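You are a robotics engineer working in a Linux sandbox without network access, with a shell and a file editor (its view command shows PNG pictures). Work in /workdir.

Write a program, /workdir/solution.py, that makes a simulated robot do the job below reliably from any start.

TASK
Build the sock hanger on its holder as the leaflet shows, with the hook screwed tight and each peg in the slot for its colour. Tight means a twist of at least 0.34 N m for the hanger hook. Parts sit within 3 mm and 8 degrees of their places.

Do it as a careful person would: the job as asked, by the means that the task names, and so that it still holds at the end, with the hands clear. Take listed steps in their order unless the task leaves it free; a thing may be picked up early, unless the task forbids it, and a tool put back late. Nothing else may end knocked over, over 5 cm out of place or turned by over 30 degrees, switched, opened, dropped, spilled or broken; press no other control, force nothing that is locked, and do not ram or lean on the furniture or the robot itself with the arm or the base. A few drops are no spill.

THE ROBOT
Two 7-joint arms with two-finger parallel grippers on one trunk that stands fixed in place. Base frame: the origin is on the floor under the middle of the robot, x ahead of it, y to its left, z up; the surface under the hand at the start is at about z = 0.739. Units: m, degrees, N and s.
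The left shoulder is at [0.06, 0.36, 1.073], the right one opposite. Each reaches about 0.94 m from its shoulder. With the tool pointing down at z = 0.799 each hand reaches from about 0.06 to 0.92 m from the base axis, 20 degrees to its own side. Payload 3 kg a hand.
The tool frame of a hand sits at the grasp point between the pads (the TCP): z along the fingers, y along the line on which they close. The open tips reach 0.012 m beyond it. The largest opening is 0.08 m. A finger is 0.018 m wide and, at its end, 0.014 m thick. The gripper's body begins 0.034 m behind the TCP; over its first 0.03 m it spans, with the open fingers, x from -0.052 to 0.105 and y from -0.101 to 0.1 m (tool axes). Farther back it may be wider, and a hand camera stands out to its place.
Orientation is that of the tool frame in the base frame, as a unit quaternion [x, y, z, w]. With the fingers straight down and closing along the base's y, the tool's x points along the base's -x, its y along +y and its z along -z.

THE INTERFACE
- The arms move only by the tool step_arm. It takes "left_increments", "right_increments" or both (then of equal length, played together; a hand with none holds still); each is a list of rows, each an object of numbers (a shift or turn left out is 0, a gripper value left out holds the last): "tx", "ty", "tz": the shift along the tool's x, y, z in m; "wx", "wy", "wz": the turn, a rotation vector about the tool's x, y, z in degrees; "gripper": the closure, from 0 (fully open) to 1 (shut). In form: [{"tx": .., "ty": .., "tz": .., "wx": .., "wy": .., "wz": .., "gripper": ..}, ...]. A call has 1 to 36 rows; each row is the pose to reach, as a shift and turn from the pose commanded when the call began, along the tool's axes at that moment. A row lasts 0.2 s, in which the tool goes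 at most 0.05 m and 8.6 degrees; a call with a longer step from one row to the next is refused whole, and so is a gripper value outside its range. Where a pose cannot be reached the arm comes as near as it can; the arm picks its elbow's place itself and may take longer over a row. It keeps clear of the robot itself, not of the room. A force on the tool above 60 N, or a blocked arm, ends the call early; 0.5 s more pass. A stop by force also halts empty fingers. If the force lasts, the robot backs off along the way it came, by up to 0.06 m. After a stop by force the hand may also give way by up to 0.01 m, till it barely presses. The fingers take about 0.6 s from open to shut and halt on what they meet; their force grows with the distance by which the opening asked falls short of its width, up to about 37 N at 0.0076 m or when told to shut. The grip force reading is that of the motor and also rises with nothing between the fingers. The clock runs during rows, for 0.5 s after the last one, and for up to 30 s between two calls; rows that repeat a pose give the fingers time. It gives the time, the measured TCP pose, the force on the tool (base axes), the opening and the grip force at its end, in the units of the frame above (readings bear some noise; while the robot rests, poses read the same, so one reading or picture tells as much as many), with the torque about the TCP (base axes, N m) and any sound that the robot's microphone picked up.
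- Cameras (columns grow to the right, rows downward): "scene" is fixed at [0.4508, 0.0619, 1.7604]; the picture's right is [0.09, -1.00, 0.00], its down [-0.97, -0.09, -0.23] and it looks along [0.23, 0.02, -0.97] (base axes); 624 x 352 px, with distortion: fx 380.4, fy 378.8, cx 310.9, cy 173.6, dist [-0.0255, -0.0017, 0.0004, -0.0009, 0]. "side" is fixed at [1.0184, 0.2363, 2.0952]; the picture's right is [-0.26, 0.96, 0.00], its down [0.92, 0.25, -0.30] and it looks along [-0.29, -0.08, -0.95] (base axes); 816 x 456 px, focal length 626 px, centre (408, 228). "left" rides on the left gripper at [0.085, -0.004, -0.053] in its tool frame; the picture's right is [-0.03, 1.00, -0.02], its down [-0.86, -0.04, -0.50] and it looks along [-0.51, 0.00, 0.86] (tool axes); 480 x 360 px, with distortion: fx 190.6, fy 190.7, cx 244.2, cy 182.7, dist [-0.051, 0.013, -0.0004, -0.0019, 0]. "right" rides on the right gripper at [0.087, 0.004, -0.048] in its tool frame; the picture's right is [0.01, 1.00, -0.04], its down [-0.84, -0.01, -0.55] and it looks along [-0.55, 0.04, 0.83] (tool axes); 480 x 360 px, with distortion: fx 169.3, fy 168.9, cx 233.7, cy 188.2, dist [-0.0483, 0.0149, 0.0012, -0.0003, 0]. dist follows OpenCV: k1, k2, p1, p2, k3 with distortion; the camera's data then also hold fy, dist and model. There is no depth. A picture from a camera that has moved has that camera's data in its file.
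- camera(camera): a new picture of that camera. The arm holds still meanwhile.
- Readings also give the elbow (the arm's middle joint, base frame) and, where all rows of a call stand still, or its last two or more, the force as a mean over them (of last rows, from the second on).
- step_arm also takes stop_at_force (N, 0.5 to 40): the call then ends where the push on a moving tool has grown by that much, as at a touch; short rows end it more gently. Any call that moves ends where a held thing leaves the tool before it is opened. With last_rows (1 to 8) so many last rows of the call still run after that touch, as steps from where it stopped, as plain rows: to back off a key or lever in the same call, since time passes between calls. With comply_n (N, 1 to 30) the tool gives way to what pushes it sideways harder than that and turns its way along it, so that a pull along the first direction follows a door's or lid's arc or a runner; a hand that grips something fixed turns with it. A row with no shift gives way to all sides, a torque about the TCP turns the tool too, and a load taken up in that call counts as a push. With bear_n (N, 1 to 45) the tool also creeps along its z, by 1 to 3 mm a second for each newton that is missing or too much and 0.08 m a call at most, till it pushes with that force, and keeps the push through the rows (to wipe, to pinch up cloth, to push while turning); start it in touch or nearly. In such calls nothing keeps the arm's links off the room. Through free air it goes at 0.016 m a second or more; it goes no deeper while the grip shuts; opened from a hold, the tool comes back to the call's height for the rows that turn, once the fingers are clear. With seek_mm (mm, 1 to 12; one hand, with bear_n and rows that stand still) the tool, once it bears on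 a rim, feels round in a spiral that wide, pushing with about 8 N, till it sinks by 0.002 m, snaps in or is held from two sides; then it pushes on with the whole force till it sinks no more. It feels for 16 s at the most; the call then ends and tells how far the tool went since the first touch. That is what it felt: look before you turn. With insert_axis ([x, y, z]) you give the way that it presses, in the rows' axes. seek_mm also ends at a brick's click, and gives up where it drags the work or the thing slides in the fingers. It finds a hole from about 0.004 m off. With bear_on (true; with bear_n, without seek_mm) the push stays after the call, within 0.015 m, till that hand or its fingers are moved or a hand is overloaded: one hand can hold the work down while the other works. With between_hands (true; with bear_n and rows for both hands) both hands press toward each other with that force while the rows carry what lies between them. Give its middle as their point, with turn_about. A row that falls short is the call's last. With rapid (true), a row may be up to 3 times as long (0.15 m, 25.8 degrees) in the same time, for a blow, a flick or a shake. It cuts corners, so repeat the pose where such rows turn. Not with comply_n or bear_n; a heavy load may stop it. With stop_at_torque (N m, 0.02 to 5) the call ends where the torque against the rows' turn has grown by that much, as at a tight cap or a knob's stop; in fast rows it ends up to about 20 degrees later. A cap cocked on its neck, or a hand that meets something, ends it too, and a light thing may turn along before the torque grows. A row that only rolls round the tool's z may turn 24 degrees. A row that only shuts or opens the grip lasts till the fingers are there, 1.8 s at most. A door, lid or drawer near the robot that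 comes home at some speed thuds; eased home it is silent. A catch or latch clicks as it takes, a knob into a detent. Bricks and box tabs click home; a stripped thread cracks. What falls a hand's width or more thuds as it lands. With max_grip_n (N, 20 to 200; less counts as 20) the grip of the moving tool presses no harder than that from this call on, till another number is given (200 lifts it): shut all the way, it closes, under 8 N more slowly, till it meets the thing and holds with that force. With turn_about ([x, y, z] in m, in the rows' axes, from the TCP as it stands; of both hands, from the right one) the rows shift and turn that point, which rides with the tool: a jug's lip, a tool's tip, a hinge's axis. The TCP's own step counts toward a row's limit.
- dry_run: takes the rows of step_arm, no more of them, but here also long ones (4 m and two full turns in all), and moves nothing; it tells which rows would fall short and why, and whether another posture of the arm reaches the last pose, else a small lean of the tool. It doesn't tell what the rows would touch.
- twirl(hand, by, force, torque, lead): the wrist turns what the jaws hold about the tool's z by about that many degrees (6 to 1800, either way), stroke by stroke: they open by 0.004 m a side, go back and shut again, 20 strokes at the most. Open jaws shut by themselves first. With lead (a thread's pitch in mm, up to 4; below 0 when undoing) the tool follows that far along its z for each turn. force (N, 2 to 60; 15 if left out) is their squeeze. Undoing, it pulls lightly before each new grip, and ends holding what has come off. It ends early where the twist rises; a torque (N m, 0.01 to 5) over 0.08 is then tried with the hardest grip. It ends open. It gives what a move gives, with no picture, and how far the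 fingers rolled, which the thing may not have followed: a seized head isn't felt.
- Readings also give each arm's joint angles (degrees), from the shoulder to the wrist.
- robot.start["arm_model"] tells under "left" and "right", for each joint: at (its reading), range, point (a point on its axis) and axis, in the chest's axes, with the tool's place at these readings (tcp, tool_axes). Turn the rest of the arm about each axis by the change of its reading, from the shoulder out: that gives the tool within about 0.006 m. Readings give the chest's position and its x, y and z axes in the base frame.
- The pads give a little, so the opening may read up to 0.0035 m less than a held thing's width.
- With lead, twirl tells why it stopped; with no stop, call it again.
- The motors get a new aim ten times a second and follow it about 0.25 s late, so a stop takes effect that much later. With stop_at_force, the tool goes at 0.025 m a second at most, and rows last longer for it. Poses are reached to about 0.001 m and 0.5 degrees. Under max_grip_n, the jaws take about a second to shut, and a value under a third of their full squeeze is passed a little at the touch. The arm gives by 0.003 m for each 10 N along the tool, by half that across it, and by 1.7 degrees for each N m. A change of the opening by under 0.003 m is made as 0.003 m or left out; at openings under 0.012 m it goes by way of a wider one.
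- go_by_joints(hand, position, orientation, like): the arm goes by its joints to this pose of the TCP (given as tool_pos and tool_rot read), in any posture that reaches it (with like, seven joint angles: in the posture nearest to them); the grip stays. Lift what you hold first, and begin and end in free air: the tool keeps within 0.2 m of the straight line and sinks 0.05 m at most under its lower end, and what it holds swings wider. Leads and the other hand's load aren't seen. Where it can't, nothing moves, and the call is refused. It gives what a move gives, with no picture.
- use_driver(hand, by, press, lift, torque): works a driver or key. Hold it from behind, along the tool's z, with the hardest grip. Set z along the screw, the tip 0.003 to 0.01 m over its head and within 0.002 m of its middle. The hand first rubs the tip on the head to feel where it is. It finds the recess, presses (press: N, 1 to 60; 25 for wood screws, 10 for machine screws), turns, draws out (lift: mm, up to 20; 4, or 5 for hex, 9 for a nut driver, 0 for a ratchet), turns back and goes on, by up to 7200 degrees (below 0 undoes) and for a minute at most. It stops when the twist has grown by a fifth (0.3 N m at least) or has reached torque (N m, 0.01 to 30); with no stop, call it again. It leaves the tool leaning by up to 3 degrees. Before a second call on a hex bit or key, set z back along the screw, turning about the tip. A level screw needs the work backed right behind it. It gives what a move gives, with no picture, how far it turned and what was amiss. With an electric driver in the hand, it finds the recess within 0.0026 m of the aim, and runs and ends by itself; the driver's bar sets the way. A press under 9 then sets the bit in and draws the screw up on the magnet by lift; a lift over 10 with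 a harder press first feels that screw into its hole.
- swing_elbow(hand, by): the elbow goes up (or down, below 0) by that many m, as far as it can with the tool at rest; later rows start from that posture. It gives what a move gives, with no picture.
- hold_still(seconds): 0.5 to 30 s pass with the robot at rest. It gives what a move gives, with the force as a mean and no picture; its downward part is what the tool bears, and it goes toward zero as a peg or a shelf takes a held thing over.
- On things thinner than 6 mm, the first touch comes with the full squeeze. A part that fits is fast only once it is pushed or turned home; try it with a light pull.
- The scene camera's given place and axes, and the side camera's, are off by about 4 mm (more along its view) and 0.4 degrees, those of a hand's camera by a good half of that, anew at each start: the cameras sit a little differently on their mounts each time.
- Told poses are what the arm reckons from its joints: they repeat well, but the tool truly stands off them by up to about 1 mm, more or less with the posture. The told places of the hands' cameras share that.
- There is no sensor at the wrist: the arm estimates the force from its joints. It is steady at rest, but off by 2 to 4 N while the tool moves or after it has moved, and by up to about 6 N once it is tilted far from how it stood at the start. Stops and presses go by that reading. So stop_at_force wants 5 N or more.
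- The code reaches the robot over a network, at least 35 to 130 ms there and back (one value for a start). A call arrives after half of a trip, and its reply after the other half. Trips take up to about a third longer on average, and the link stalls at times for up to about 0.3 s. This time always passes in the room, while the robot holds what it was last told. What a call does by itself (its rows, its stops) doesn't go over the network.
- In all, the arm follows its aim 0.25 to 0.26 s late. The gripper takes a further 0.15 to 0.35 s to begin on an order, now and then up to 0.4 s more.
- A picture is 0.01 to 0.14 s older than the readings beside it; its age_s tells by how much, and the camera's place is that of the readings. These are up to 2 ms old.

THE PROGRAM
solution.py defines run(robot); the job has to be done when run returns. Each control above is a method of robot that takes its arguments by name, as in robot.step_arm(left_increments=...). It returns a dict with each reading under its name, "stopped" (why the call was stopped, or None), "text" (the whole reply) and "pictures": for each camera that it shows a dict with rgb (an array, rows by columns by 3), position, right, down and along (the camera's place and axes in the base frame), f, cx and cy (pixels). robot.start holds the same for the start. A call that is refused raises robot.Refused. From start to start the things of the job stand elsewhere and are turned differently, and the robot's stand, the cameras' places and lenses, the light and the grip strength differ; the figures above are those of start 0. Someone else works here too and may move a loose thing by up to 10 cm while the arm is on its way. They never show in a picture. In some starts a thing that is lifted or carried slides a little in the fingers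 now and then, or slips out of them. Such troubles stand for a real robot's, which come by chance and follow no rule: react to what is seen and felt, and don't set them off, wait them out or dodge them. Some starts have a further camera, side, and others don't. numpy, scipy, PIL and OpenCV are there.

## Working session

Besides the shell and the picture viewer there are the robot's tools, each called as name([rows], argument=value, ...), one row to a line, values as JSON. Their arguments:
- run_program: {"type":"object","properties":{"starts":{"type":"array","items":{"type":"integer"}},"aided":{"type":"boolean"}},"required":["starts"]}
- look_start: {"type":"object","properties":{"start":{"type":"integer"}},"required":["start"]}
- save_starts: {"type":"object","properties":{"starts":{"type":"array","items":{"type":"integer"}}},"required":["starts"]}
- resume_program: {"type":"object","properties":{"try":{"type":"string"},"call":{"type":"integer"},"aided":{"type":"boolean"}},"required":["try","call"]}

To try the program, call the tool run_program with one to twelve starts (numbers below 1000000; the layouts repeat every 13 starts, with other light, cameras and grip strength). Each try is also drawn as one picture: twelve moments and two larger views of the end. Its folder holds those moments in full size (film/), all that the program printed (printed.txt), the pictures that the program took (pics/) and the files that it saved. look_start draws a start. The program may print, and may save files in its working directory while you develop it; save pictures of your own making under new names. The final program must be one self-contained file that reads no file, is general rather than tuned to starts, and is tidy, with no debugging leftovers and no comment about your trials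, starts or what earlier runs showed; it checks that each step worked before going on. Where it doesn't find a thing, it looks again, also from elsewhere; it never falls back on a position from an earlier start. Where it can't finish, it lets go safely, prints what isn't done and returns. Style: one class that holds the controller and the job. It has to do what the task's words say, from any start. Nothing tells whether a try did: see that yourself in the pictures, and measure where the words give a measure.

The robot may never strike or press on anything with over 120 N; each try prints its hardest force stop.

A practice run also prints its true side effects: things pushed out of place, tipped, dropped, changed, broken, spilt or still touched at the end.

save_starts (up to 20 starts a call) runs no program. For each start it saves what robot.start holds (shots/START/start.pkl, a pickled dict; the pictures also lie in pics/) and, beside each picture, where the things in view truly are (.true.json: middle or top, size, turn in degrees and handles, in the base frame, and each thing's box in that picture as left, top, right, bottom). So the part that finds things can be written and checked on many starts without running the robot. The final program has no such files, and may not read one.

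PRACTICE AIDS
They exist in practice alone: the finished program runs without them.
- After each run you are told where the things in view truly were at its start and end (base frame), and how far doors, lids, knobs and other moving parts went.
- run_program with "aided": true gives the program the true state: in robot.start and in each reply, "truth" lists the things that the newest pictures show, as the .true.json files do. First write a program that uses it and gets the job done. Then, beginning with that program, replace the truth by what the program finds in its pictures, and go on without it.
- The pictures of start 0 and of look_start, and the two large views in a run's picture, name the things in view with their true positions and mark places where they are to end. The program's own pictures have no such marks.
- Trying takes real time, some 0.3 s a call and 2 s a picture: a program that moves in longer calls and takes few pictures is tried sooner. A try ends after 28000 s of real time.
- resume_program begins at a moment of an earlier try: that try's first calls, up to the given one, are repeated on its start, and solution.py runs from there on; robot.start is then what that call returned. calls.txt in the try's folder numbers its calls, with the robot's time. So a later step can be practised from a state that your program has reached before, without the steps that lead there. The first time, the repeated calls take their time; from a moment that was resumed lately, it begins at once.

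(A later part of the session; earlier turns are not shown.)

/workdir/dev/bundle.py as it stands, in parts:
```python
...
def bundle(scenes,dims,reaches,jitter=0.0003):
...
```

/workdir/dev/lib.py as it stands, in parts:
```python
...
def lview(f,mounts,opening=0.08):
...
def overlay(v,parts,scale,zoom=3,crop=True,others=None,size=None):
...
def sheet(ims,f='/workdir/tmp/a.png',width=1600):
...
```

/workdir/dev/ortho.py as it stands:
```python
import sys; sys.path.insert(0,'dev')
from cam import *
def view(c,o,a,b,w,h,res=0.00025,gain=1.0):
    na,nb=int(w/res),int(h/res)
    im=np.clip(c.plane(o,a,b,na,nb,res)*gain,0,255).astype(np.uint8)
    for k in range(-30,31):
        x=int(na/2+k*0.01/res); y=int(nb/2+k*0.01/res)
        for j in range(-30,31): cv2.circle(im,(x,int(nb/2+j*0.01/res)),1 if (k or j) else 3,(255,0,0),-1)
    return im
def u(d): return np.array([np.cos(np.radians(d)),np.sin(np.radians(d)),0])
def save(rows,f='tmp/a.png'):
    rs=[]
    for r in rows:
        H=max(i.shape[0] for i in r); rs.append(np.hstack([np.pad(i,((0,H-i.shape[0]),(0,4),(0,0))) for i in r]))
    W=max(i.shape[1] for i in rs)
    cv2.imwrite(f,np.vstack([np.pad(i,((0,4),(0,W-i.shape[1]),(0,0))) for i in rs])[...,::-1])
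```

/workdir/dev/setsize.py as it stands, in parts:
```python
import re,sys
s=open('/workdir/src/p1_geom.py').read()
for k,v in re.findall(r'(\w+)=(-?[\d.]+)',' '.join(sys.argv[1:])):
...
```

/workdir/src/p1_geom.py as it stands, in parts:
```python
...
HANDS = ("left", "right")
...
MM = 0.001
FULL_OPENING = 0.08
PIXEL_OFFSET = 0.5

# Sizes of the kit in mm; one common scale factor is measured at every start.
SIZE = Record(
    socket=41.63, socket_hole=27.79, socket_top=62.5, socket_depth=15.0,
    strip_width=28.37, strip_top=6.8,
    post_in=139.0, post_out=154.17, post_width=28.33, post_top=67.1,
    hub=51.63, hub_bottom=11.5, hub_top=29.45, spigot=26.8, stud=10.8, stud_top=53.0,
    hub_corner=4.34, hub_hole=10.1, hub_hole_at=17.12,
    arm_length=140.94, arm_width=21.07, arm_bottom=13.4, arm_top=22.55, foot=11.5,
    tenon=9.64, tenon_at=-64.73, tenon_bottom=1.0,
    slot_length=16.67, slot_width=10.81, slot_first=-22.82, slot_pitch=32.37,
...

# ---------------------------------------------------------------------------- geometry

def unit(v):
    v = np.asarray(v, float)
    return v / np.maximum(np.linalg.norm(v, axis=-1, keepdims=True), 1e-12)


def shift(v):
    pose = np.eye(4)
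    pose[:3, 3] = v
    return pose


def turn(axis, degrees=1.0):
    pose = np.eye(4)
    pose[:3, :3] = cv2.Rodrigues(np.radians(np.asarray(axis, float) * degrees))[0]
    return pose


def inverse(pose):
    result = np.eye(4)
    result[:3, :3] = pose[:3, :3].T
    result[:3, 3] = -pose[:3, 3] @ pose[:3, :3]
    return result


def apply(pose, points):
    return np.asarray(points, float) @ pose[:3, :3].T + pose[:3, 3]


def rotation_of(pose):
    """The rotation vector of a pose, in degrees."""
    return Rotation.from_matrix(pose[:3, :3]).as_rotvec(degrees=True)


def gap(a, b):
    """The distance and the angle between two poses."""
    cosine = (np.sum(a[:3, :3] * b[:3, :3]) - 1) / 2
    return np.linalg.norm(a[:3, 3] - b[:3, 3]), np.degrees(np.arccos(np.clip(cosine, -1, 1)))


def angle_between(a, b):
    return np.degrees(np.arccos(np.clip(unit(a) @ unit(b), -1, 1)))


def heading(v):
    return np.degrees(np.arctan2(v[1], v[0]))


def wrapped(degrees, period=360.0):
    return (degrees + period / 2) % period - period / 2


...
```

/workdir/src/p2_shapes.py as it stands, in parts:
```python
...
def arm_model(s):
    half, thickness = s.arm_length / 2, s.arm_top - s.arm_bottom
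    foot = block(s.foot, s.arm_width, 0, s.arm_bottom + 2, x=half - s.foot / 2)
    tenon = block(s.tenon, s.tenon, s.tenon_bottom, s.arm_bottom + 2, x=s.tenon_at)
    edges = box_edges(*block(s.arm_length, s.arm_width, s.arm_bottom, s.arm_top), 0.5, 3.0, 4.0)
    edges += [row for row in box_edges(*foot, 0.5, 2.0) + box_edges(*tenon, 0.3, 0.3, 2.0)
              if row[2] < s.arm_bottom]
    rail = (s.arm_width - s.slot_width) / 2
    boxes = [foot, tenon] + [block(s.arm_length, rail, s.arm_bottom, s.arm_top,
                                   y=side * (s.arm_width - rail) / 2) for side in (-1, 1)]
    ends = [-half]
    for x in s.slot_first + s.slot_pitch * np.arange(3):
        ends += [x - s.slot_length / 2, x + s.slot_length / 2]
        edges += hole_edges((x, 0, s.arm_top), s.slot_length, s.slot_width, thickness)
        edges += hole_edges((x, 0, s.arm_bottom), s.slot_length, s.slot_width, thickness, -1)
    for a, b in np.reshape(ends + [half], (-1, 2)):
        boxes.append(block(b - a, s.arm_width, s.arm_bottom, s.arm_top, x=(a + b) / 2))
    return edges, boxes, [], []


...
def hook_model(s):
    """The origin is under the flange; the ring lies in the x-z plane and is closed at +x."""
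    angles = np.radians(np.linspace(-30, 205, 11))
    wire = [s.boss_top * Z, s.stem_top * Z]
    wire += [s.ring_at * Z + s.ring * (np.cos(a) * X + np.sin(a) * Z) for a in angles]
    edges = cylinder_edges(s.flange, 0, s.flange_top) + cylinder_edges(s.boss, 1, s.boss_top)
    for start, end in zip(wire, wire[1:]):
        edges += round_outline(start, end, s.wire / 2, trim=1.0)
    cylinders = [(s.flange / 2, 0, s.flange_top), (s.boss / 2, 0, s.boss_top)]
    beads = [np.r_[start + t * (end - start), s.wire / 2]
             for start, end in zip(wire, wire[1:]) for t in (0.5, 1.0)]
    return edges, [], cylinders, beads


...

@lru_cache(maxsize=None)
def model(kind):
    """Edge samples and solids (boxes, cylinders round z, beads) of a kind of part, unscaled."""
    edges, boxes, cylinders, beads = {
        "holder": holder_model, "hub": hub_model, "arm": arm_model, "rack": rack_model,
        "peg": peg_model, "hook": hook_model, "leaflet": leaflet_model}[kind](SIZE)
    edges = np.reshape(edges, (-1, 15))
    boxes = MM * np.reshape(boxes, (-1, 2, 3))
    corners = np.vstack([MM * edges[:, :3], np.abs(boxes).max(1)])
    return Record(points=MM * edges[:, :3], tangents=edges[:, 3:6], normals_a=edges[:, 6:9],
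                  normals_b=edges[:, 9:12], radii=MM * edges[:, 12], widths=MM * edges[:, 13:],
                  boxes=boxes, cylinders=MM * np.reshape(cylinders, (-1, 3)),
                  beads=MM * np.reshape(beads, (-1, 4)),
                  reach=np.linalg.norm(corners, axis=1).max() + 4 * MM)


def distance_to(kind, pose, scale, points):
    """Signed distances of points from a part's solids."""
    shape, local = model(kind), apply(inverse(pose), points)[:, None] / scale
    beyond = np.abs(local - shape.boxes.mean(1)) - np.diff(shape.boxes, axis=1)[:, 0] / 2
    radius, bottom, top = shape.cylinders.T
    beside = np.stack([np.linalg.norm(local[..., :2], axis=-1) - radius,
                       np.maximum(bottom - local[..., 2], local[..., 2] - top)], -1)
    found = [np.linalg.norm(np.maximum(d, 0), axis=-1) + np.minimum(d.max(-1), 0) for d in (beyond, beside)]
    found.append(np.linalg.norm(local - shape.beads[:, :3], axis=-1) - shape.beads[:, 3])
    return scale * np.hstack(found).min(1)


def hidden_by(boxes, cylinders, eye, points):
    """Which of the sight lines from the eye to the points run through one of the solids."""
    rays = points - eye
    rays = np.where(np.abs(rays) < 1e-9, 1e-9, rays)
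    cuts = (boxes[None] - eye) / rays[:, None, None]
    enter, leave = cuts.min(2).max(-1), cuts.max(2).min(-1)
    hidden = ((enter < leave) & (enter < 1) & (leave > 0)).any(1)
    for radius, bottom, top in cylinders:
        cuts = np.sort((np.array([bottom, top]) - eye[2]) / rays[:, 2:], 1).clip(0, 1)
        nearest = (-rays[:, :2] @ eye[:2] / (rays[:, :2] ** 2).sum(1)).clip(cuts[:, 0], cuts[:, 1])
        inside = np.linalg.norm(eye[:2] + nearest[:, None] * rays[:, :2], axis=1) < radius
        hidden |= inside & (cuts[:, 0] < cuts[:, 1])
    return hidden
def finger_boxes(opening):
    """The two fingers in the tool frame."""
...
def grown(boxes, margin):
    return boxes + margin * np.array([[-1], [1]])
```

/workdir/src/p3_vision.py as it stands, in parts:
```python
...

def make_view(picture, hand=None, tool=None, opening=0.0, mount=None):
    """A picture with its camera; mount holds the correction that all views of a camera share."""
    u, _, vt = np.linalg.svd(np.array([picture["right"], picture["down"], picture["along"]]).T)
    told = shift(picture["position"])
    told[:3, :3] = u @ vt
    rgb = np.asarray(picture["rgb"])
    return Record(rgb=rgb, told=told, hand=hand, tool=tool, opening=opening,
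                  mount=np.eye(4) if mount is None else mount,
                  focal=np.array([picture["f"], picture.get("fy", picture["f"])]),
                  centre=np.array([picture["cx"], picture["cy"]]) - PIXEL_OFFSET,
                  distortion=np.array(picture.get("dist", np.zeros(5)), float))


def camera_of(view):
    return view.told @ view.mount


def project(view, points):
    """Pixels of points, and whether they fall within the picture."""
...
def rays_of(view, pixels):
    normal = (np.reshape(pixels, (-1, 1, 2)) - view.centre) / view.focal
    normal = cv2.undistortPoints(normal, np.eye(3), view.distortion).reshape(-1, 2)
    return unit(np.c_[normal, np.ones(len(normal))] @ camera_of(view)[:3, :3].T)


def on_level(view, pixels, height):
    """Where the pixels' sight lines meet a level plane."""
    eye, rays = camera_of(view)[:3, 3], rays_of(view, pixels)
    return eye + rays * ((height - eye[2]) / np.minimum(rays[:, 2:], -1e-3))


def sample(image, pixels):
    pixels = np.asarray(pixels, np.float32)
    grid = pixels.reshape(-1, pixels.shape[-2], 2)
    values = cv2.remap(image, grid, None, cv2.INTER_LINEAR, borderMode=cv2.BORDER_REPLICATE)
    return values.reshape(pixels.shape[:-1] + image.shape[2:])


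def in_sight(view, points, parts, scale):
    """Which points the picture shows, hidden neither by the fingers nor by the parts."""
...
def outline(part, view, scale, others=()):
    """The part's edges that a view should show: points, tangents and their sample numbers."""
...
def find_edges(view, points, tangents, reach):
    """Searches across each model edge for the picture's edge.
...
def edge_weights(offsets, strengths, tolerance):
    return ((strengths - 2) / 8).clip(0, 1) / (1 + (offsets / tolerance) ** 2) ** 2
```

```bash
cd /workdir; python3 - <<'EOF'
s=open('src/p2_shapes.py').read()
a=s.index('@lru_cache(maxsize=None)\ndef model'); b=s.index('def distance_to')
s=s[:a]+'''@lru_cache(maxsize=None)
def model(kind):
    """Edge samples and solids (boxes, cylinders round z, beads) of a kind of part, unscaled."""
    edges, boxes, cylinders, beads = {
        "holder": holder_model, "hub": hub_model, "arm": arm_model, "rack": rack_model,
        "peg": peg_model, "hook": hook_model, "leaflet": leaflet_model}[kind](SIZE)
    edges, boxes = np.reshape(edges, (-1, 15)), MM * np.reshape(boxes, (-1, 2, 3))
    cylinders, beads = MM * np.reshape(cylinders, (-1, 3)), MM * np.reshape(beads, (-1, 4))
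    circle = np.array([turn(Z, angle)[:3, 0] for angle in range(0, 360, 20)])
    ball = unit([p for p in product((-1, 0, 1), repeat=3) if any(p)])
    pieces = [np.array(list(product(*box.T))) for box in boxes]
    pieces += [np.vstack([radius * circle + z * Z for z in ends]) for radius, *ends in cylinders]
    pieces += [np.vstack([bead[:3] + bead[3] * ball for bead in beads[i:i + 3]])
               for i in range(0, len(beads) - 1, 2)]
    corners = np.vstack(pieces)
    return Record(points=MM * edges[:, :3], tangents=edges[:, 3:6], normals_a=edges[:, 6:9],
                  normals_b=edges[:, 9:12], radii=MM * edges[:, 12], widths=MM * edges[:, 13:],
                  boxes=boxes, cylinders=cylinders, beads=beads, corners=corners,
                  piece_ends=np.cumsum([len(piece) for piece in pieces])[:-1],
                  middle=MM * np.array(MIDDLE.get(kind, (0, 0, 60))),
                  reach=np.linalg.norm(corners, axis=1).max())


@lru_cache(maxsize=None)
def rests(kind):
    """The poses, unscaled, in which a part can lie on the plane z = 0 with its middle over the origin."""
    shape, poses = model(kind), []
    for azimuth in {"hub": (0,), "arm": (90, 270), "hook": range(0, 360, 30), "peg": (0, 90)}[kind]:
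        plane = np.array([turn(Z, azimuth)[:3, 0], Z])
        profile = (shape.corners - shape.middle) @ plane.T
        hull = cv2.convexHull(np.float32(profile / MM).round(2))[:, 0] * MM
        for a, b in zip(hull, np.roll(hull, -1, 0)):
            along = unit(b - a)
            foot = a - (a @ along) * along
            up = -unit(foot) @ plane
            stable = a @ along < -2 * MM and b @ along > 2 * MM and foot[0] > -0.1 * MM
            if stable and all(angle_between(up, pose[2, :3]) > 5 for pose in poses):
                axis = unit(np.cross(up, Z)) if abs(up[2]) < 0.9999 else X
                poses.append(shift(np.linalg.norm(foot) * Z) @ turn(axis, angle_between(up, Z))
                             @ shift(-shape.middle))
    return poses


def scaled(pose, scale):
    return shift(pose[:3, 3] * (scale - 1)) @ pose


def middle_of(part, scale):
    return apply(part.pose, scale * model(part.kind).middle)


'''+s[b:]
s=s.replace('''    beads = [np.r_[start + t * (end - start), s.wire / 2]
             for start, end in zip(wire, wire[1:]) for t in (0.5, 1.0)]
''','''    beads = [np.r_[start + t * (end - start), s.wire / 2]
             for start, end in zip(wire, wire[1:]) for t in (0.0, 0.5)] + [np.r_[wire[-1], s.wire / 2]]
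''').replace("s.tenon_bottom, s.arm_bottom + 2","0, s.arm_bottom + 2")
open('src/p2_shapes.py','w').write(s)
s=open('src/p1_geom.py').read()
s=s.replace(" tenon_bottom=1.0,","").replace(''')


# ---------------------------------------------------------------------------- geometry''',''')
MIDDLE = {"hub": (0, 0, 19), "arm": (0, 0, 16), "hook": (0, 0, 16), "peg": (0, 0, -18)}
SYMMETRY = {"hub": 4, "arm": 1, "hook": 1, "peg": 2, "holder": 4, "rack": 2}


# ---------------------------------------------------------------------------- geometry''')
s=s.replace("PIXEL_OFFSET = 0.5","PIXEL_OFFSET = 0.5\nTABLE_HEIGHT = 0.739\nAREA = np.array([[0.40, -0.70], [1.20, 0.76]])")
open('src/p1_geom.py','w').write(s)
s=open('src/p3_vision.py').read()
s=s.replace("opening=0.0, mount=None):","opening=0.0, mount=None, balance=1.0):").replace("opening=opening,\n","opening=opening, balance=balance,\n")
s+='''def fit(body, views, scale, freedom, reaches=(4, 3, 2, 2), others=(), frame=None, calibrate=False):
    """Moves parts, as one rigid body, so that their edges match the pictures.

    freedom holds the expected errors along (mm) and about (degrees) the axes of frame. With
    calibrate, the scale and the camera's mount are fitted too. Gives the share of the edges
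    that were found in place, their number, and the scale.
    """
    frame = shift(middle_of(body[0], scale)) if frame is None else frame
    mounts = list({id(view.mount): view.mount for view in views}.values())
    sigmas = [MM * np.array(freedom[:3]), np.radians(freedom[3:]), [0.03]]
    sigmas += [[3 * MM] * 3 + [0.005] * 3] * len(mounts) + [[0.25 * MM] * 3 + [0.0005] * 3] * len(views)
    stiffness = 1 / np.maximum(np.concatenate(sigmas if calibrate else sigmas[:2]), 1e-7) ** 2
    total = np.zeros(len(stiffness))
    for number, mount in enumerate(mounts if calibrate else ()):
        total[7 + 6 * number:][:6] = np.r_[mount[:3, 3], np.radians(rotation_of(mount))]
    found = expected = 0
    for reach in reaches:
        normal, right, found, expected = np.diag(stiffness), -stiffness * total, 0, 0
        for (number, view), part in product(enumerate(views), body):
            points, tangents, _ = outline(part, view, scale, [*body, *others])
            if len(points) < 4:
                continue
            offsets, strengths, slopes = find_edges(view, points, tangents, reach)
            rows = np.zeros((len(points), len(total)))
            rows[:, :6] = motion_slopes(frame, points, slopes)
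            if calibrate:
                shared = 7 + 6 * [mount is view.mount for mount in mounts].index(True)
                own = 7 + 6 * (len(mounts) + number)
                rows[:, 6] = (slopes * (points - part.pose[:3, 3])).sum(1)
                rows[:, shared:shared + 6] = rows[:, own:own + 6] = -motion_slopes(camera_of(view), points, slopes)
                offsets = offsets - rows[:, own:own + 6] @ total[own:own + 6]
            weights = edge_weights(offsets, strengths, reach / 2.5) * 2
            normal += rows.T @ (rows * weights[:, None])
            right += rows.T @ (weights * offsets)
            found += np.sum((np.abs(offsets) < 0.9) & (strengths > 3))
            expected += len(points)
        step = np.linalg.solve(normal, right)
        total += step
        motion = frame @ small_motion(step[:6]) @ inverse(frame)
        frame = frame @ shift(step[:3])
        for part in body:
            part.pose = motion @ part.pose
        if calibrate:
            scale *= 1 + step[6]
            for number, mount in enumerate(mounts):
                mount[:] = mount @ small_motion(step[7 + 6 * number:][:6])
    return Record(share=found / max(expected, 1), count=found, scale=scale)


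def small_motion(step):
    return shift(step[:3]) @ turn(np.degrees(step[3:]))


def motion_slopes(frame, points, slopes):
    return np.c_[slopes @ frame[:3, :3], np.cross(points - frame[:3, 3], slopes) @ frame[:3, :3]]


'''
open('src/p3_vision.py','w').write(s)
EOF
cat > src/p4_find.py <<'EOF'
# ---------------------------------------------------------------------- finding things

def white_balance(pictures):
    pixels = np.vstack([rgb[::2, ::2].reshape(-1, 3) for rgb in pictures]).astype(np.float32)
    pixels = pixels[pixels.max(1) < 250]
    white = np.median(pixels[pixels.min(1) >= np.percentile(pixels.min(1), 96)], axis=0)
    return white.mean() / white


def ramp(values, zero, one):
    return np.clip((values - zero) / (one - zero), 0, 1)


def colour_match(rgb, colour):
    """How well white-balanced pixels match a colour of the kit, from 0 to 1."""
    red, green, blue = np.moveaxis(np.log(rgb + 4), -1, 0)
    if colour == "teal":
        return ramp(green - red, 0.1, 0.35) * ramp(blue - green, 0.22, 0.12) * ramp(blue - green, -0.5, -0.3)
    if colour == "blue":
        return ramp(blue - red, 0.1, 0.35) * ramp(blue - green, 0.08, 0.2)
    if colour == "red":
        return ramp(red - green, 0.55, 0.8)
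    if colour == "yellow":
        return ramp(green - blue, 0.5, 0.75) * ramp(red - green, 0.36, 0.22)
    return ramp(rgb.min(-1) / (rgb.max(-1) + 1), 0.62, 0.8)


def colour_map(view, colour, table):
    rgb = cv2.GaussianBlur(np.float32(view.rgb * view.balance), (0, 0), 0.6)
    match = colour_match(rgb, colour)
    if colour == "white":
        pixels, shown = project(view, level_grid(table, 0.02)[8:-10])
        if shown.any():
            ground = np.median(sample(rgb, pixels)[shown].min(-1))
            match *= ramp(rgb.min(-1) / ground, 1.15, 1.6)
    return match.astype(np.float32)


def level_grid(height, cell):
    x, y = np.meshgrid(*(np.arange(low, high, cell) for low, high in AREA.T), indexing="ij")
    return np.stack([x, y, np.full_like(x, height)], -1)


def edge_field(views, height, cell):
    """Edge directions on a level plane, as doubled-angle vectors averaged over the views."""
    grid = level_grid(height, cell)
    total, count = np.zeros(grid.shape[:2] + (2,), np.float32), np.full(grid.shape[:2], 0.05, np.float32)
    for view in views:
        pixels, shown = project(view, grid)
        flat = np.log(sample(view.rgb, pixels) + np.float32(20))
        dx, dy = (cv2.Sobel(flat, -1, *order) / 8 for order in ((0, 1), (1, 0)))
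        field = np.stack([(dx * dx - dy * dy).sum(-1), 2 * (dx * dy).sum(-1)], -1)
        weight = shown * unit(camera_of(view)[:3, 3] - grid)[..., 2] ** 6
        total += field * (weight / ((dx * dx + dy * dy).sum(-1) + 0.04 ** 2))[..., None]
        count += weight
    return cv2.GaussianBlur(total / count[..., None], (0, 0), 1.2)


def search_upright(body, views, table, scale, count, cell=2 * MM):
    """The likeliest poses of parts that stand on the table, by their level edges: (score, pose)."""
    points, tangents = [], []
    for part in body:
        shape = model(part.kind)
        on_top = shape.normals_a[:, 2] + shape.normals_b[:, 2] > 0.9
        points.append(apply(part.pose, scale * (shape.points + shape.radii[:, None]
                                                * (shape.normals_a + shape.normals_b))[on_top]))
        tangents.append(shape.tangents[on_top])
    points, tangents = np.vstack(points), np.vstack(tangents)
    upper = points[:, 2] > (points[:, 2].min() + points[:, 2].max()) / 2
    layers = [(layer, edge_field(views, table + points[layer, 2].mean(), cell)) for layer in (upper, ~upper)]
    half = int(np.linalg.norm(points[:, :2], axis=1).max() / cell) + 2
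    yaws = np.arange(0, 360 / SYMMETRY[body[0].kind], 200 / half)
    scores = np.zeros((len(yaws),) + layers[0][1].shape[:2], np.float32)
    for (number, yaw), (layer, field) in product(enumerate(yaws), layers):
        cells = np.round(apply(turn(Z, yaw), points[layer])[:, :2] / cell).astype(int) + half
        doubled = 2 * (np.arctan2(tangents[layer, 1], tangents[layer, 0]) + np.radians(yaw + 90))
        for channel, values in enumerate((np.cos(doubled), np.sin(doubled))):
            kernel = np.zeros((2 * half + 1,) * 2, np.float32)
            np.add.at(kernel, tuple(cells.T), values / len(points))
            scores[number] += cv2.filter2D(field[..., channel], -1, kernel, borderType=cv2.BORDER_CONSTANT)
    best, found = scores.max(0), []
    for _ in range(count):
        i, j = np.unravel_index(best.argmax(), best.shape)
        place = np.r_[AREA[0] + cell * np.array([i, j]), table]
        found.append((best[i, j], shift(place) @ turn(Z, yaws[scores[:, i, j].argmax()])))
        best[max(i - 12, 0):i + 13, max(j - 12, 0):j + 13] = -1
    return found


def silhouette(kind, pose, view, scale):
    """The part's filled outline in a picture, cropped, with the crop's first pixel."""
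    shape = model(kind)
    pixels = project(view, apply(pose, scale * shape.corners))[0].clip(-200, 1000)
    corner = np.floor(pixels.min(0)).astype(int)
    mask = np.zeros(np.ceil(pixels.max(0) - corner).astype(int)[::-1] + 1, np.uint8)
    for piece in np.split(np.int32(16 * (pixels - corner)), shape.piece_ends):
        cv2.fillConvexPoly(mask, cv2.convexHull(piece), 1, shift=4)
    return mask, corner


def crop(image, corner, size):
    """A window of an image, zero where it lies outside."""
    return cv2.warpAffine(image, np.float32([[1, 0, -corner[0]], [0, 1, -corner[1]]]),
                          (int(size[0]), int(size[1])), flags=cv2.INTER_NEAREST)


def evidence(view, colour, table, scale, known):
    """Per pixel: 1 where the colour shows, -1 where it doesn't, 0 where known things cover it."""
    match = 2 * colour_map(view, colour, table) - 1
    for part in known:
        if project(view, apply(part.pose, scale * model(part.kind).corners))[1].any():
            mask, corner = silhouette(part.kind, part.pose, view, scale)
            covered = cv2.dilate(crop(mask, -corner, match.shape[::-1]), np.ones((3, 3))) > 0
            may_show = part.kind in ("holder", "rack") or part.colour not in (colour, None)
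            match[covered] = match[covered].clip(-0.1, 1 if may_show else 0)
    for box in grown(finger_boxes(view.opening), 3 * MM) if view.tool is not None else ():
        pixels = project(view, apply(view.tool, list(product(*box.T))))[0]
        cv2.fillConvexPoly(match, cv2.convexHull(np.int32(pixels)), 0)
    return match


def patches(view, match, table, smallest, largest):
    """The patches of a colour on the table whose areas (mm^2) are in range: (area, place)."""
    _, _, stats, centres = cv2.connectedComponentsWithStats(np.uint8(match > 0.2))
    places = on_level(view, centres, table + 0.015)
    local = apply(inverse(camera_of(view)), places)
    areas = stats[:, 4] * (local[:, 2] / MM / view.focal[0]) ** 2 * unit(local)[:, 2]
    inside = (places[:, :2] > AREA[0]).all(1) & (places[:, :2] < AREA[1]).all(1)
    return [(area, place) for area, place, ok in zip(areas[1:], places[1:], inside[1:])
            if ok and smallest < area < largest]


def silhouette_score(part, views, matches, scale):
    """The evidence under the part's outline, and the outline's area."""
    score = area = 0
    for view, match in zip(views, matches):
        mask, corner = silhouette(part.kind, part.pose, view, scale)
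        under = crop(match, corner, mask.shape[::-1]) * mask
        score, area = score + under.sum(), area + np.abs(under).sum()
    return score, max(area, 1)


def guesses(kind, view, match, place, table, scale, count):
    """The resting poses near a place whose outlines cover the evidence best."""
    margin = int(0.05 * view.focal[0] / np.linalg.norm(camera_of(view)[:3, 3] - place))
    found = []
    for rest, yaw in product(rests(kind), range(0, 360, 6 if kind == "arm" else 12)):
        part = Record(kind=kind, pose=shift([*place[:2], table]) @ turn(Z, yaw) @ scaled(rest, scale))
        mask, corner = silhouette(kind, part.pose, view, scale)
        window = crop(match, corner - margin, np.array(mask.shape[::-1]) + 2 * margin)
        _, score, _, at = cv2.minMaxLoc(cv2.matchTemplate(window, np.float32(mask), cv2.TM_CCORR))
        middle = middle_of(part, scale)
        moved = on_level(view, project(view, middle)[0] + at - margin, middle[2])[0]
        found.append((score, shift(moved - middle) @ part.pose))
    chosen = []
    for _, pose in sorted(found, key=lambda entry: -entry[0]):
        if len(chosen) < count and all(gap(twin, other)[1] > 40 for other in chosen for twin in twins(kind, pose)):
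            chosen.append(pose)
    return chosen


def twins(kind, pose):
    """The poses in which a part looks the same."""
    return [pose @ turn(Z, 360 * n / SYMMETRY[kind]) for n in range(SYMMETRY[kind])]


def identify(kinds, views, matches, place, table, scale, known):
    """The part that best explains the patch at a place of the first view, or None."""
    best = None
    for kind in kinds:
        for pose in guesses(kind, views[0], matches[0], place, table, scale, 8):
            part = Record(kind=kind, pose=pose)
            lean = 8 if kind in ("hook", "peg") else 0.5
            fit([part], views, scale, (10, 10, 0.3, lean, lean, 10), (5, 4, 3), known)
            result = fit([part], views, scale, (3, 3, 1, 2 + lean, 2 + lean, 5), (3, 2, 2), known)
            score, area = silhouette_score(part, views, matches, scale)
            part.share, part.cover = result.share, score / area
            part.merit = max(score, 0) * result.share ** 2
            if result.count > 30 and (best is None or part.merit > best.merit):
                best = part
    return best if best is not None and best.share > 0.55 and best.cover > 0.3 else None


def find_loose(kinds, colour, views, table, scale, known):
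    """Looks for loose parts of one colour, at most one for each entry of kinds."""
    kinds, found, tried = list(kinds), [], []
    while kinds:
        matches = [evidence(view, colour, table, scale, known + found) for view in views]
        seeds = [(np.linalg.norm(camera_of(view)[:3, 3] - place) * (1 + 300 / area), number, place)
                 for number, view in enumerate(views)
                 for area, place in patches(view, matches[number], table, 120 if "peg" in kinds else 450, 14000)]
        part = None
        for _, first, place in sorted(seeds, key=lambda seed: seed[0]):
            if sum(np.linalg.norm(place - other) < 0.03 for other in tried) > 1 or len(tried) > 20:
                continue
            chosen = [n for n, view in enumerate(views) if n != first and in_sight(view, place[None], known, scale)[0]]
            chosen = [first] + sorted(chosen, key=lambda n: np.linalg.norm(camera_of(views[n])[:3, 3] - place))[:2]
            there = [crop(matches[n], project(views[n], place)[0] - 12, (25, 25)).max() > 0.5 for n in chosen]
            if np.mean(there) > 0.6:
                part = identify(sorted(set(kinds)), [views[n] for n in chosen], [matches[n] for n in chosen],
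                                place, table, scale, known + found)
                if part is not None:
                    break
                tried.append(place)
        if part is None:
            break
        part.colour = colour
        found.append(part)
        kinds.remove(part.kind)
    return found


def find_holder(views):
    """The holder and the kit's scale, or None."""
    starts = [start for lift in (-0.008, 0, 0.008) for start in search_upright(
        [Record(kind="holder", pose=np.eye(4))], views, TABLE_HEIGHT + lift, 1.0, 2)]
    results = []
    for _, pose in sorted(starts, key=lambda start: -start[0])[:3]:
        holder = Record(kind="holder", pose=pose, colour=None)
        mounts = {hand: np.eye(4) for hand in HANDS}
        copies = [Record(**{**vars(view), "mount": mounts[view.hand]}) for view in views]
        result = fit([holder], copies, 1.0, (10, 10, 10, 0, 0, 5), (5, 4, 4, 3, 3, 2, 2), calibrate=True)
        results.append(Record(holder=holder, mounts=mounts, **vars(result)))
    best = max(results, key=lambda result: result.share)
    return best if best.share > 0.5 else None


def rack_places(rack_pose, scale):
    return [rack_pose @ shift(scale * MM * np.array([i * SIZE.rack_pitch, j * SIZE.rack_row, SIZE.rack_top]))
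            for i, j in product((-1, 0, 1), (-0.5, 0.5))]


def find_racks(views, table, scale):
    """The two racks, each as a list of the rack and its six pegs."""
    def loaded(pose):
        return [Record(kind="rack", pose=pose, colour=None)] + [
            Record(kind="peg", pose=place, colour=None) for place in rack_places(pose, scale)]

    candidates, racks = [], []
    for _, pose in search_upright(loaded(np.eye(4)), views, table, scale, 6):
        body = loaded(pose)
        nearest = sorted(views, key=lambda view: np.linalg.norm(camera_of(view)[:3, 3] - pose[:3, 3]))[:3]
        candidates.append((fit(body, nearest, scale, (5, 5, 0.5, 0, 0, 4)).share, body))
    for share, body in sorted(candidates, key=lambda candidate: -candidate[0]):
        if share > 0.55 and all(gap(body[0].pose, other[0].pose)[0] > 0.09 for other in racks):
            body[0].share = share
            racks.append(body)
    return racks[:2]


def colour_at(views, point, parts, scale):
    """The white-balanced colour of a point in the nearest view that shows it, or None."""
    patch = point + 2 * MM * np.array([X, Y, -X, -Y, 0 * X])
    for view in sorted(views, key=lambda view: np.linalg.norm(camera_of(view)[:3, 3] - point)):
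        if in_sight(view, patch, parts, scale).all():
            return np.median(sample(view.rgb, project(view, patch)[0]), axis=0) * view.balance
    return None


def share_out_colours(samples):
    """Names the colours of samples that hold equally many of each peg colour."""
    logs = np.log(np.array(samples) + 4.0)
    tints = logs - logs.mean(1, keepdims=True)
    names = list(PEG_TINTS) * (len(samples) // len(PEG_TINTS))
    wanted = np.array([PEG_TINTS[name] for name in names])
    costs = np.linalg.norm((tints - tints.mean(0))[:, None] - (wanted - wanted.mean(0)), axis=-1) ** 2
    return [names[n] for n in linear_sum_assignment(costs)[1]]


EOF
sed -i 's/^SYMMETRY = \(.*\)$/SYMMETRY = \1\nPEG_TINTS = {"red": (0.7, -0.3, -0.4), "yellow": (0.4, 0.25, -0.65), "blue": (-0.4, 0.03, 0.37)}/' src/p1_geom.py
cat > dev/t1.py <<'EOF'
from lib import *
ims=[]
for d in sorted(glob.glob('runs/00[45]_start*'))[int(sys.argv[1])::2]:
    m={}; V=[lview(f,m) for f in sorted(glob.glob(d+'/p0*.pkl')) if 'scene' not in f]
    for h in HANDS:
        g=white_balance([v.rgb for v in V if v.hand==h])
        for v in V:
            if v.hand==h: v.balance=g
    t=time.time(); r=find_holder(V); t1=time.time()
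    T={(x['name'],*x['centre']):x for v in V for x in v.r['truth']}.values()
    zt=[x for x in T if 'hub' in x['name']][0]['foot_top_z'][0]; L=[x for x in T if 'arm' in x['name']][0]['size'][0]
    if r is None: print(d,'NO HOLDER'); continue
    for h in HANDS: m[h][:]=r.mounts[h]
    z=r.holder.pose[2,3]; s=r.scale
    R=find_racks(V,z,s); t2=time.time()
    known=[r.holder]+sum(R,[])
    F=find_loose(['hub','hook'],'teal',V,z,s,known); t3=time.time(); F+=find_loose(['arm']*4,'white',V,z,s,known+F); t4=time.time()
    def err(p):
        c=[x for x in T if p.kind in x['name']]
        if not c: return ''
        x=min(c,key=lambda x:np.linalg.norm(np.array(x['centre'][:2])-p.pose[:2,3]))
        return '%.1fmm %.0fd t%.0f'%(1000*np.linalg.norm(np.array(x['centre'][:2])-p.pose[:2,3]),wrapped(heading(p.pose[:3,0])-x['yaw'],360/SYMMETRY[p.kind]),angle_between(p.pose[:3,2],Z))
    print(d[9:],'holder %.2f'%r.share,r.holder.pose[:2,3],'%.0f dz %.1f ds %.3f'%(heading(r.holder.pose[:3,0]),1000*(z-zt),s-L/0.141),'racks',[('%.2f'%b[0].share,err(b[1])) for b in R],'t',np.diff([t,t1,t2,t3,t4]).round(1))
    print('     ',' | '.join('%s %.2f %.2f %s'%(p.kind,p.share,p.cover,err(p)) for p in F))
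    pickle.dump((known,F,s,z,m),open(f'tmp/{d[9:]}.pkl','wb'))
EOF
export OMP_NUM_THREADS=1; python3 dev/t1.py 0 > tmp/o0 2>&1 & python3 dev/t1.py 1; wait; cat tmp/o0
```

```text
start2 holder 0.90 [0.7251 0.1642] 50 dz -2.7 ds 0.000 racks [('0.95', '2.3mm 0d t0'), ('0.89', '1.5mm 0d t0')] t [6.7 2.9 1.7 3.5]
      hook 0.84 0.92  | hub 0.86 0.87 2.2mm -0d t1 | arm 0.84 0.94 0.4mm 0d t1 | arm 0.93 0.96 0.9mm -0d t1 | arm 0.93 0.94 1.0mm 1d t3 | arm 0.88 0.96 0.1mm -0d t2
start4 holder 0.92 [0.7315 0.032 ] 50 dz -3.6 ds 0.003 racks [('0.97', '42.3mm -0d t0'), ('0.92', '2.0mm 3d t0')] t [6.1 2.9 1.7 3.2]
      hub 0.90 0.92 1.2mm 1d t0 | hook 0.70 0.61  | arm 0.95 0.94 1.3mm 0d t3 | arm 0.92 0.90 1.0mm -0d t0 | arm 0.90 0.83 4.2mm 1d t6 | arm 0.88 0.70 1.4mm 1d t0
start6 holder 0.90 [0.7184 0.0617] 46 dz -3.6 ds -0.001 racks [('0.97', '2.6mm -0d t0'), ('0.94', '2.9mm -0d t0')] t [6.1 3.5 1.7 7.6]
      hook 0.65 0.69  | hub 0.91 0.79 3.6mm 1d t1 | arm 0.94 0.84 3.2mm 0d t1 | arm 0.85 0.57 3.1mm 0d t2 | arm 0.90 0.55 2.7mm -0d t1 | arm 0.83 0.52 2.7mm 0d t1
start11 holder 0.89 [ 0.73   -0.0741] 42 dz -5.2 ds 0.003 racks [('0.97', '3.0mm 0d t0'), ('0.93', '2.2mm 0d t0')] t [6.2 3.5 1.7 3.5]
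      hook 0.76 0.82  | hub 0.89 0.83 0.4mm 0d t1 | arm 0.95 0.92 1.9mm 0d t2 | arm 0.85 0.86 1.7mm -0d t2 | arm 0.85 0.90 1.1mm -0d t0 | arm 0.82 0.86 1.9mm 0d t1
start13 holder 0.90 [0.7025 0.0985] 50 dz -0.1 ds 0.001 racks [('0.98', '3.2mm 0d t0'), ('0.92', '3.2mm 0d t0')] t [6.2 2.8 1.9 7.5]
      hub 0.95 0.93 2.4mm -0d t1 | hook 0.81 0.69  | arm 0.91 0.79 2.5mm -0d t1 | arm 0.95 0.76 2.8mm 0d t2 | arm 0.88 0.68 0.7mm -0d t2 | arm 0.89 0.45 1.0mm 0d t2
start8 holder 0.93 [0.7023 0.1593] 51 dz -3.5 ds 0.004 racks [('0.95', '3.9mm 0d t0'), ('0.95', '3.4mm -0d t0')] t [6.7 2.9 1.9 3.1]
      hub 0.84 0.95 3.4mm -1d t2 | hook 0.76 0.78  | arm 0.89 0.96 2.0mm -0d t1 | arm 0.95 0.96 3.3mm 0d t1 | arm 0.92 0.81 3.4mm -0d t1 | arm 0.90 0.91 3.6mm 0d t1
start1 holder 0.91 [0.7109 0.0386] 49 dz 2.7 ds -0.002 racks [('0.94', '44.6mm -0d t0'), ('0.93', '1.2mm 0d t0')] t [6.5 2.9 1.9 5.4]
      hub 0.95 0.94 1.0mm 0d t1 | hook 0.82 0.81  | arm 0.89 0.74 1.1mm 0d t0 | arm 0.85 0.83 2.6mm 0d t1 | arm 0.90 0.75 0.7mm 0d t2 | arm 0.80 0.71 0.9mm 0d t3
start3 holder 0.92 [0.7203 0.0724] 44 dz -2.4 ds 0.003 racks [('0.99', '1.5mm -0d t0'), ('0.93', '2.2mm 0d t0')] t [6.4 3.3 1.8 3.4]
      hub 0.92 0.91 0.8mm -0d t0 | hook 0.88 0.93  | arm 0.88 0.81 1.4mm 0d t1 | arm 0.79 0.79 0.8mm -0d t1 | arm 0.88 0.79 0.9mm 0d t2 | arm 0.90 0.65 2.6mm 0d t1
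start5 holder 0.94 [0.7397 0.002 ] 43 dz -1.2 ds 0.000 racks [('0.97', '1.3mm -1d t0'), ('0.91', '2.0mm -0d t0')] t [6.6 3.5 1.8 4.9]
      hub 0.90 0.94 2.4mm 0d t1 | hook 0.78 0.67  | arm 0.93 0.92 2.6mm -0d t2 | arm 0.83 0.80 1.7mm 1d t2 | arm 0.81 0.81 1.8mm -0d t0 | arm 0.86 0.78 1.7mm 0d t1
start10 holder 0.92 [ 0.7333 -0.0352] 41 dz -0.6 ds 0.004 racks [('0.97', '3.1mm 0d t0'), ('0.90', '3.0mm 0d t0')] t [6.5 3.  1.7 5.8]
      hook 0.75 0.86  | hub 0.91 0.95 1.4mm 0d t1 | arm 0.92 0.95 2.4mm -0d t2 | arm 0.82 0.88 2.1mm -0d t1 | arm 0.81 0.87 2.1mm 0d t1 | arm 0.99 0.94 2.7mm -1d t2
start12 holder 0.94 [ 0.7635 -0.0101] 48 dz -1.4 ds 0.005 racks [('0.97', '1.7mm 0d t0'), ('0.97', '2.1mm 0d t0')] t [6.4 3.4 1.6 4.1]
      hook 0.75 0.74  | hub 0.90 0.83 0.9mm -0d t0 | arm 0.94 0.83 2.3mm 0d t2 | arm 0.92 0.79 2.3mm 1d t2 | arm 0.80 0.60 1.9mm 0d t2 | arm 0.85 0.36 2.2mm -0d t1
start7 holder 0.90 [0.7424 0.117 ] 52 dz -2.1 ds 0.002 racks [('0.95', '43.4mm 2d t0'), ('0.89', '1.2mm 0d t0')] t [6.3 3.2 1.7 5.5]
      hub 0.97 0.96 1.4mm 0d t1 | hook 0.75 0.70  | arm 0.92 0.88 0.7mm -0d t1 | arm 0.86 0.86 2.3mm 0d t0 | arm 0.85 0.74 2.3mm -0d t1 | arm 0.90 0.80 2.5mm 0d t2
start9 holder 0.90 [ 0.7006 -0.0986] 39 dz -3.3 ds -0.001 racks [('0.97', '1.0mm -0d t0'), ('0.88', '0.8mm -1d t0')] t [6.1 3.3 1.7 4. ]
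      hook 0.73 0.68  | hub 0.85 0.77 3.1mm -0d t0 | arm 0.92 0.85 1.1mm 0d t1 | arm 0.86 0.86 1.0mm 0d t2 | arm 0.85 0.67 0.8mm -1d t1 | arm 0.90 0.71 14.1mm -2d t94
```

```bash
cd /workdir; cat > dev/m2.py <<'EOF'
from bundle import *
from ortho import view as oview, Cam
S=[]
for run,rng,z,s,mt,mr,pl in (('006_start18',(0,1,2,3,4,7),0.746,0.969,[1.93,-3.55,3.82],[0.076,0.206,-0.174],[0.85,0.19,0.76]),('003_start0',(9,10,11,12),0.7378,0.985,[0.2,1.49,2.25],[-0.26,0.15,-0.2],[0.72,0.51,0.76])):
    m={'left':shift(np.array(mt)*MM)@turn(mr)}
    V=[lview(glob.glob(f'runs/{run}/p{i:03d}*.pkl')[0],m) for i in rng]
    g=white_balance([v.rgb for v in V])
    for v in V: v.balance=g
    p=identify(['hook'],V[:3],[evidence(v,'teal',z,s,[]) for v in V[:3]],np.array(pl),z,s,[]); p.sig=FREE; print(p.share,p.cover)
    S.append(Record(views=V,parts=[p],scale=s,mounts=m))
import bundle as bb
bundle(S,'flange flange_top boss boss_top wire ring ring_at stem_top'.split(),[4,3,3,3,2,2,2,2],jitter=0.0003)
for sc in S: print('axis',sc.parts[0].pose[:3,2],'x',sc.parts[0].pose[:3,0])
ims=[overlay(sc.views[i],sc.parts,sc.scale,3) for sc,i in((S[0],1),(S[0],2),(S[0],3),(S[1],1),(S[1],2))]
m={'left':shift(np.array([0.2,1.49,2.25])*MM)@turn([-0.26,0.15,-0.2])}
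v=lview('runs/003_start0/p000_leaf.pkl',m)
f=lambda x,y:np.array([479.5-x/2,359.5-y/2])
bl,br=on_level(v,[f(191,575),f(720,520)],0.740); print(bl,br,np.linalg.norm(bl-br))
u=unit(bl-br); back=np.cross(u,Z); eye=camera_of(v)[:3,3]
for c,px in((bl,f(135,170)),(br,f(711,138))):
    d=rays_of(v,px)[0]; P=eye+d*((c-eye)@u)/(d@u); print('top',(P-c)@back,(P-c)[2],np.degrees(np.arctan2((P-c)@back,(P-c)[2])),np.linalg.norm(P-c))
lean=np.radians(float(sys.argv[1])); up=np.sin(lean)*back+np.cos(lean)*Z
a,b=np.meshgrid(np.arange(-250,250,0.5)*MM,np.arange(300,-10,-0.5)*MM)
im=sample(v.rgb,project(v,(bl+br)/2-a[...,None]*u+b[...,None]*up)[0]); im=np.uint8((im*1.4).clip(0,255))
im[::100,::4]=(255,0,0); im[::4,::100]=(255,0,0)
sheet(ims+[im])
EOF
python3 dev/m2.py 30
```

```text
Traceback (most recent call last):
  File "/workdir/dev/m2.py", line 9, in <module>
    p=identify(['hook'],V[:3],[evidence(v,'teal',z,s,[]) for v in V[:3]],np.array(pl),z,s,[]); p.sig=FREE; print(p.share,p.cover)
                                                                                               ^^^^^
AttributeError: 'NoneType' object has no attribute 'sig' and no __dict__ for setting new attributes
```

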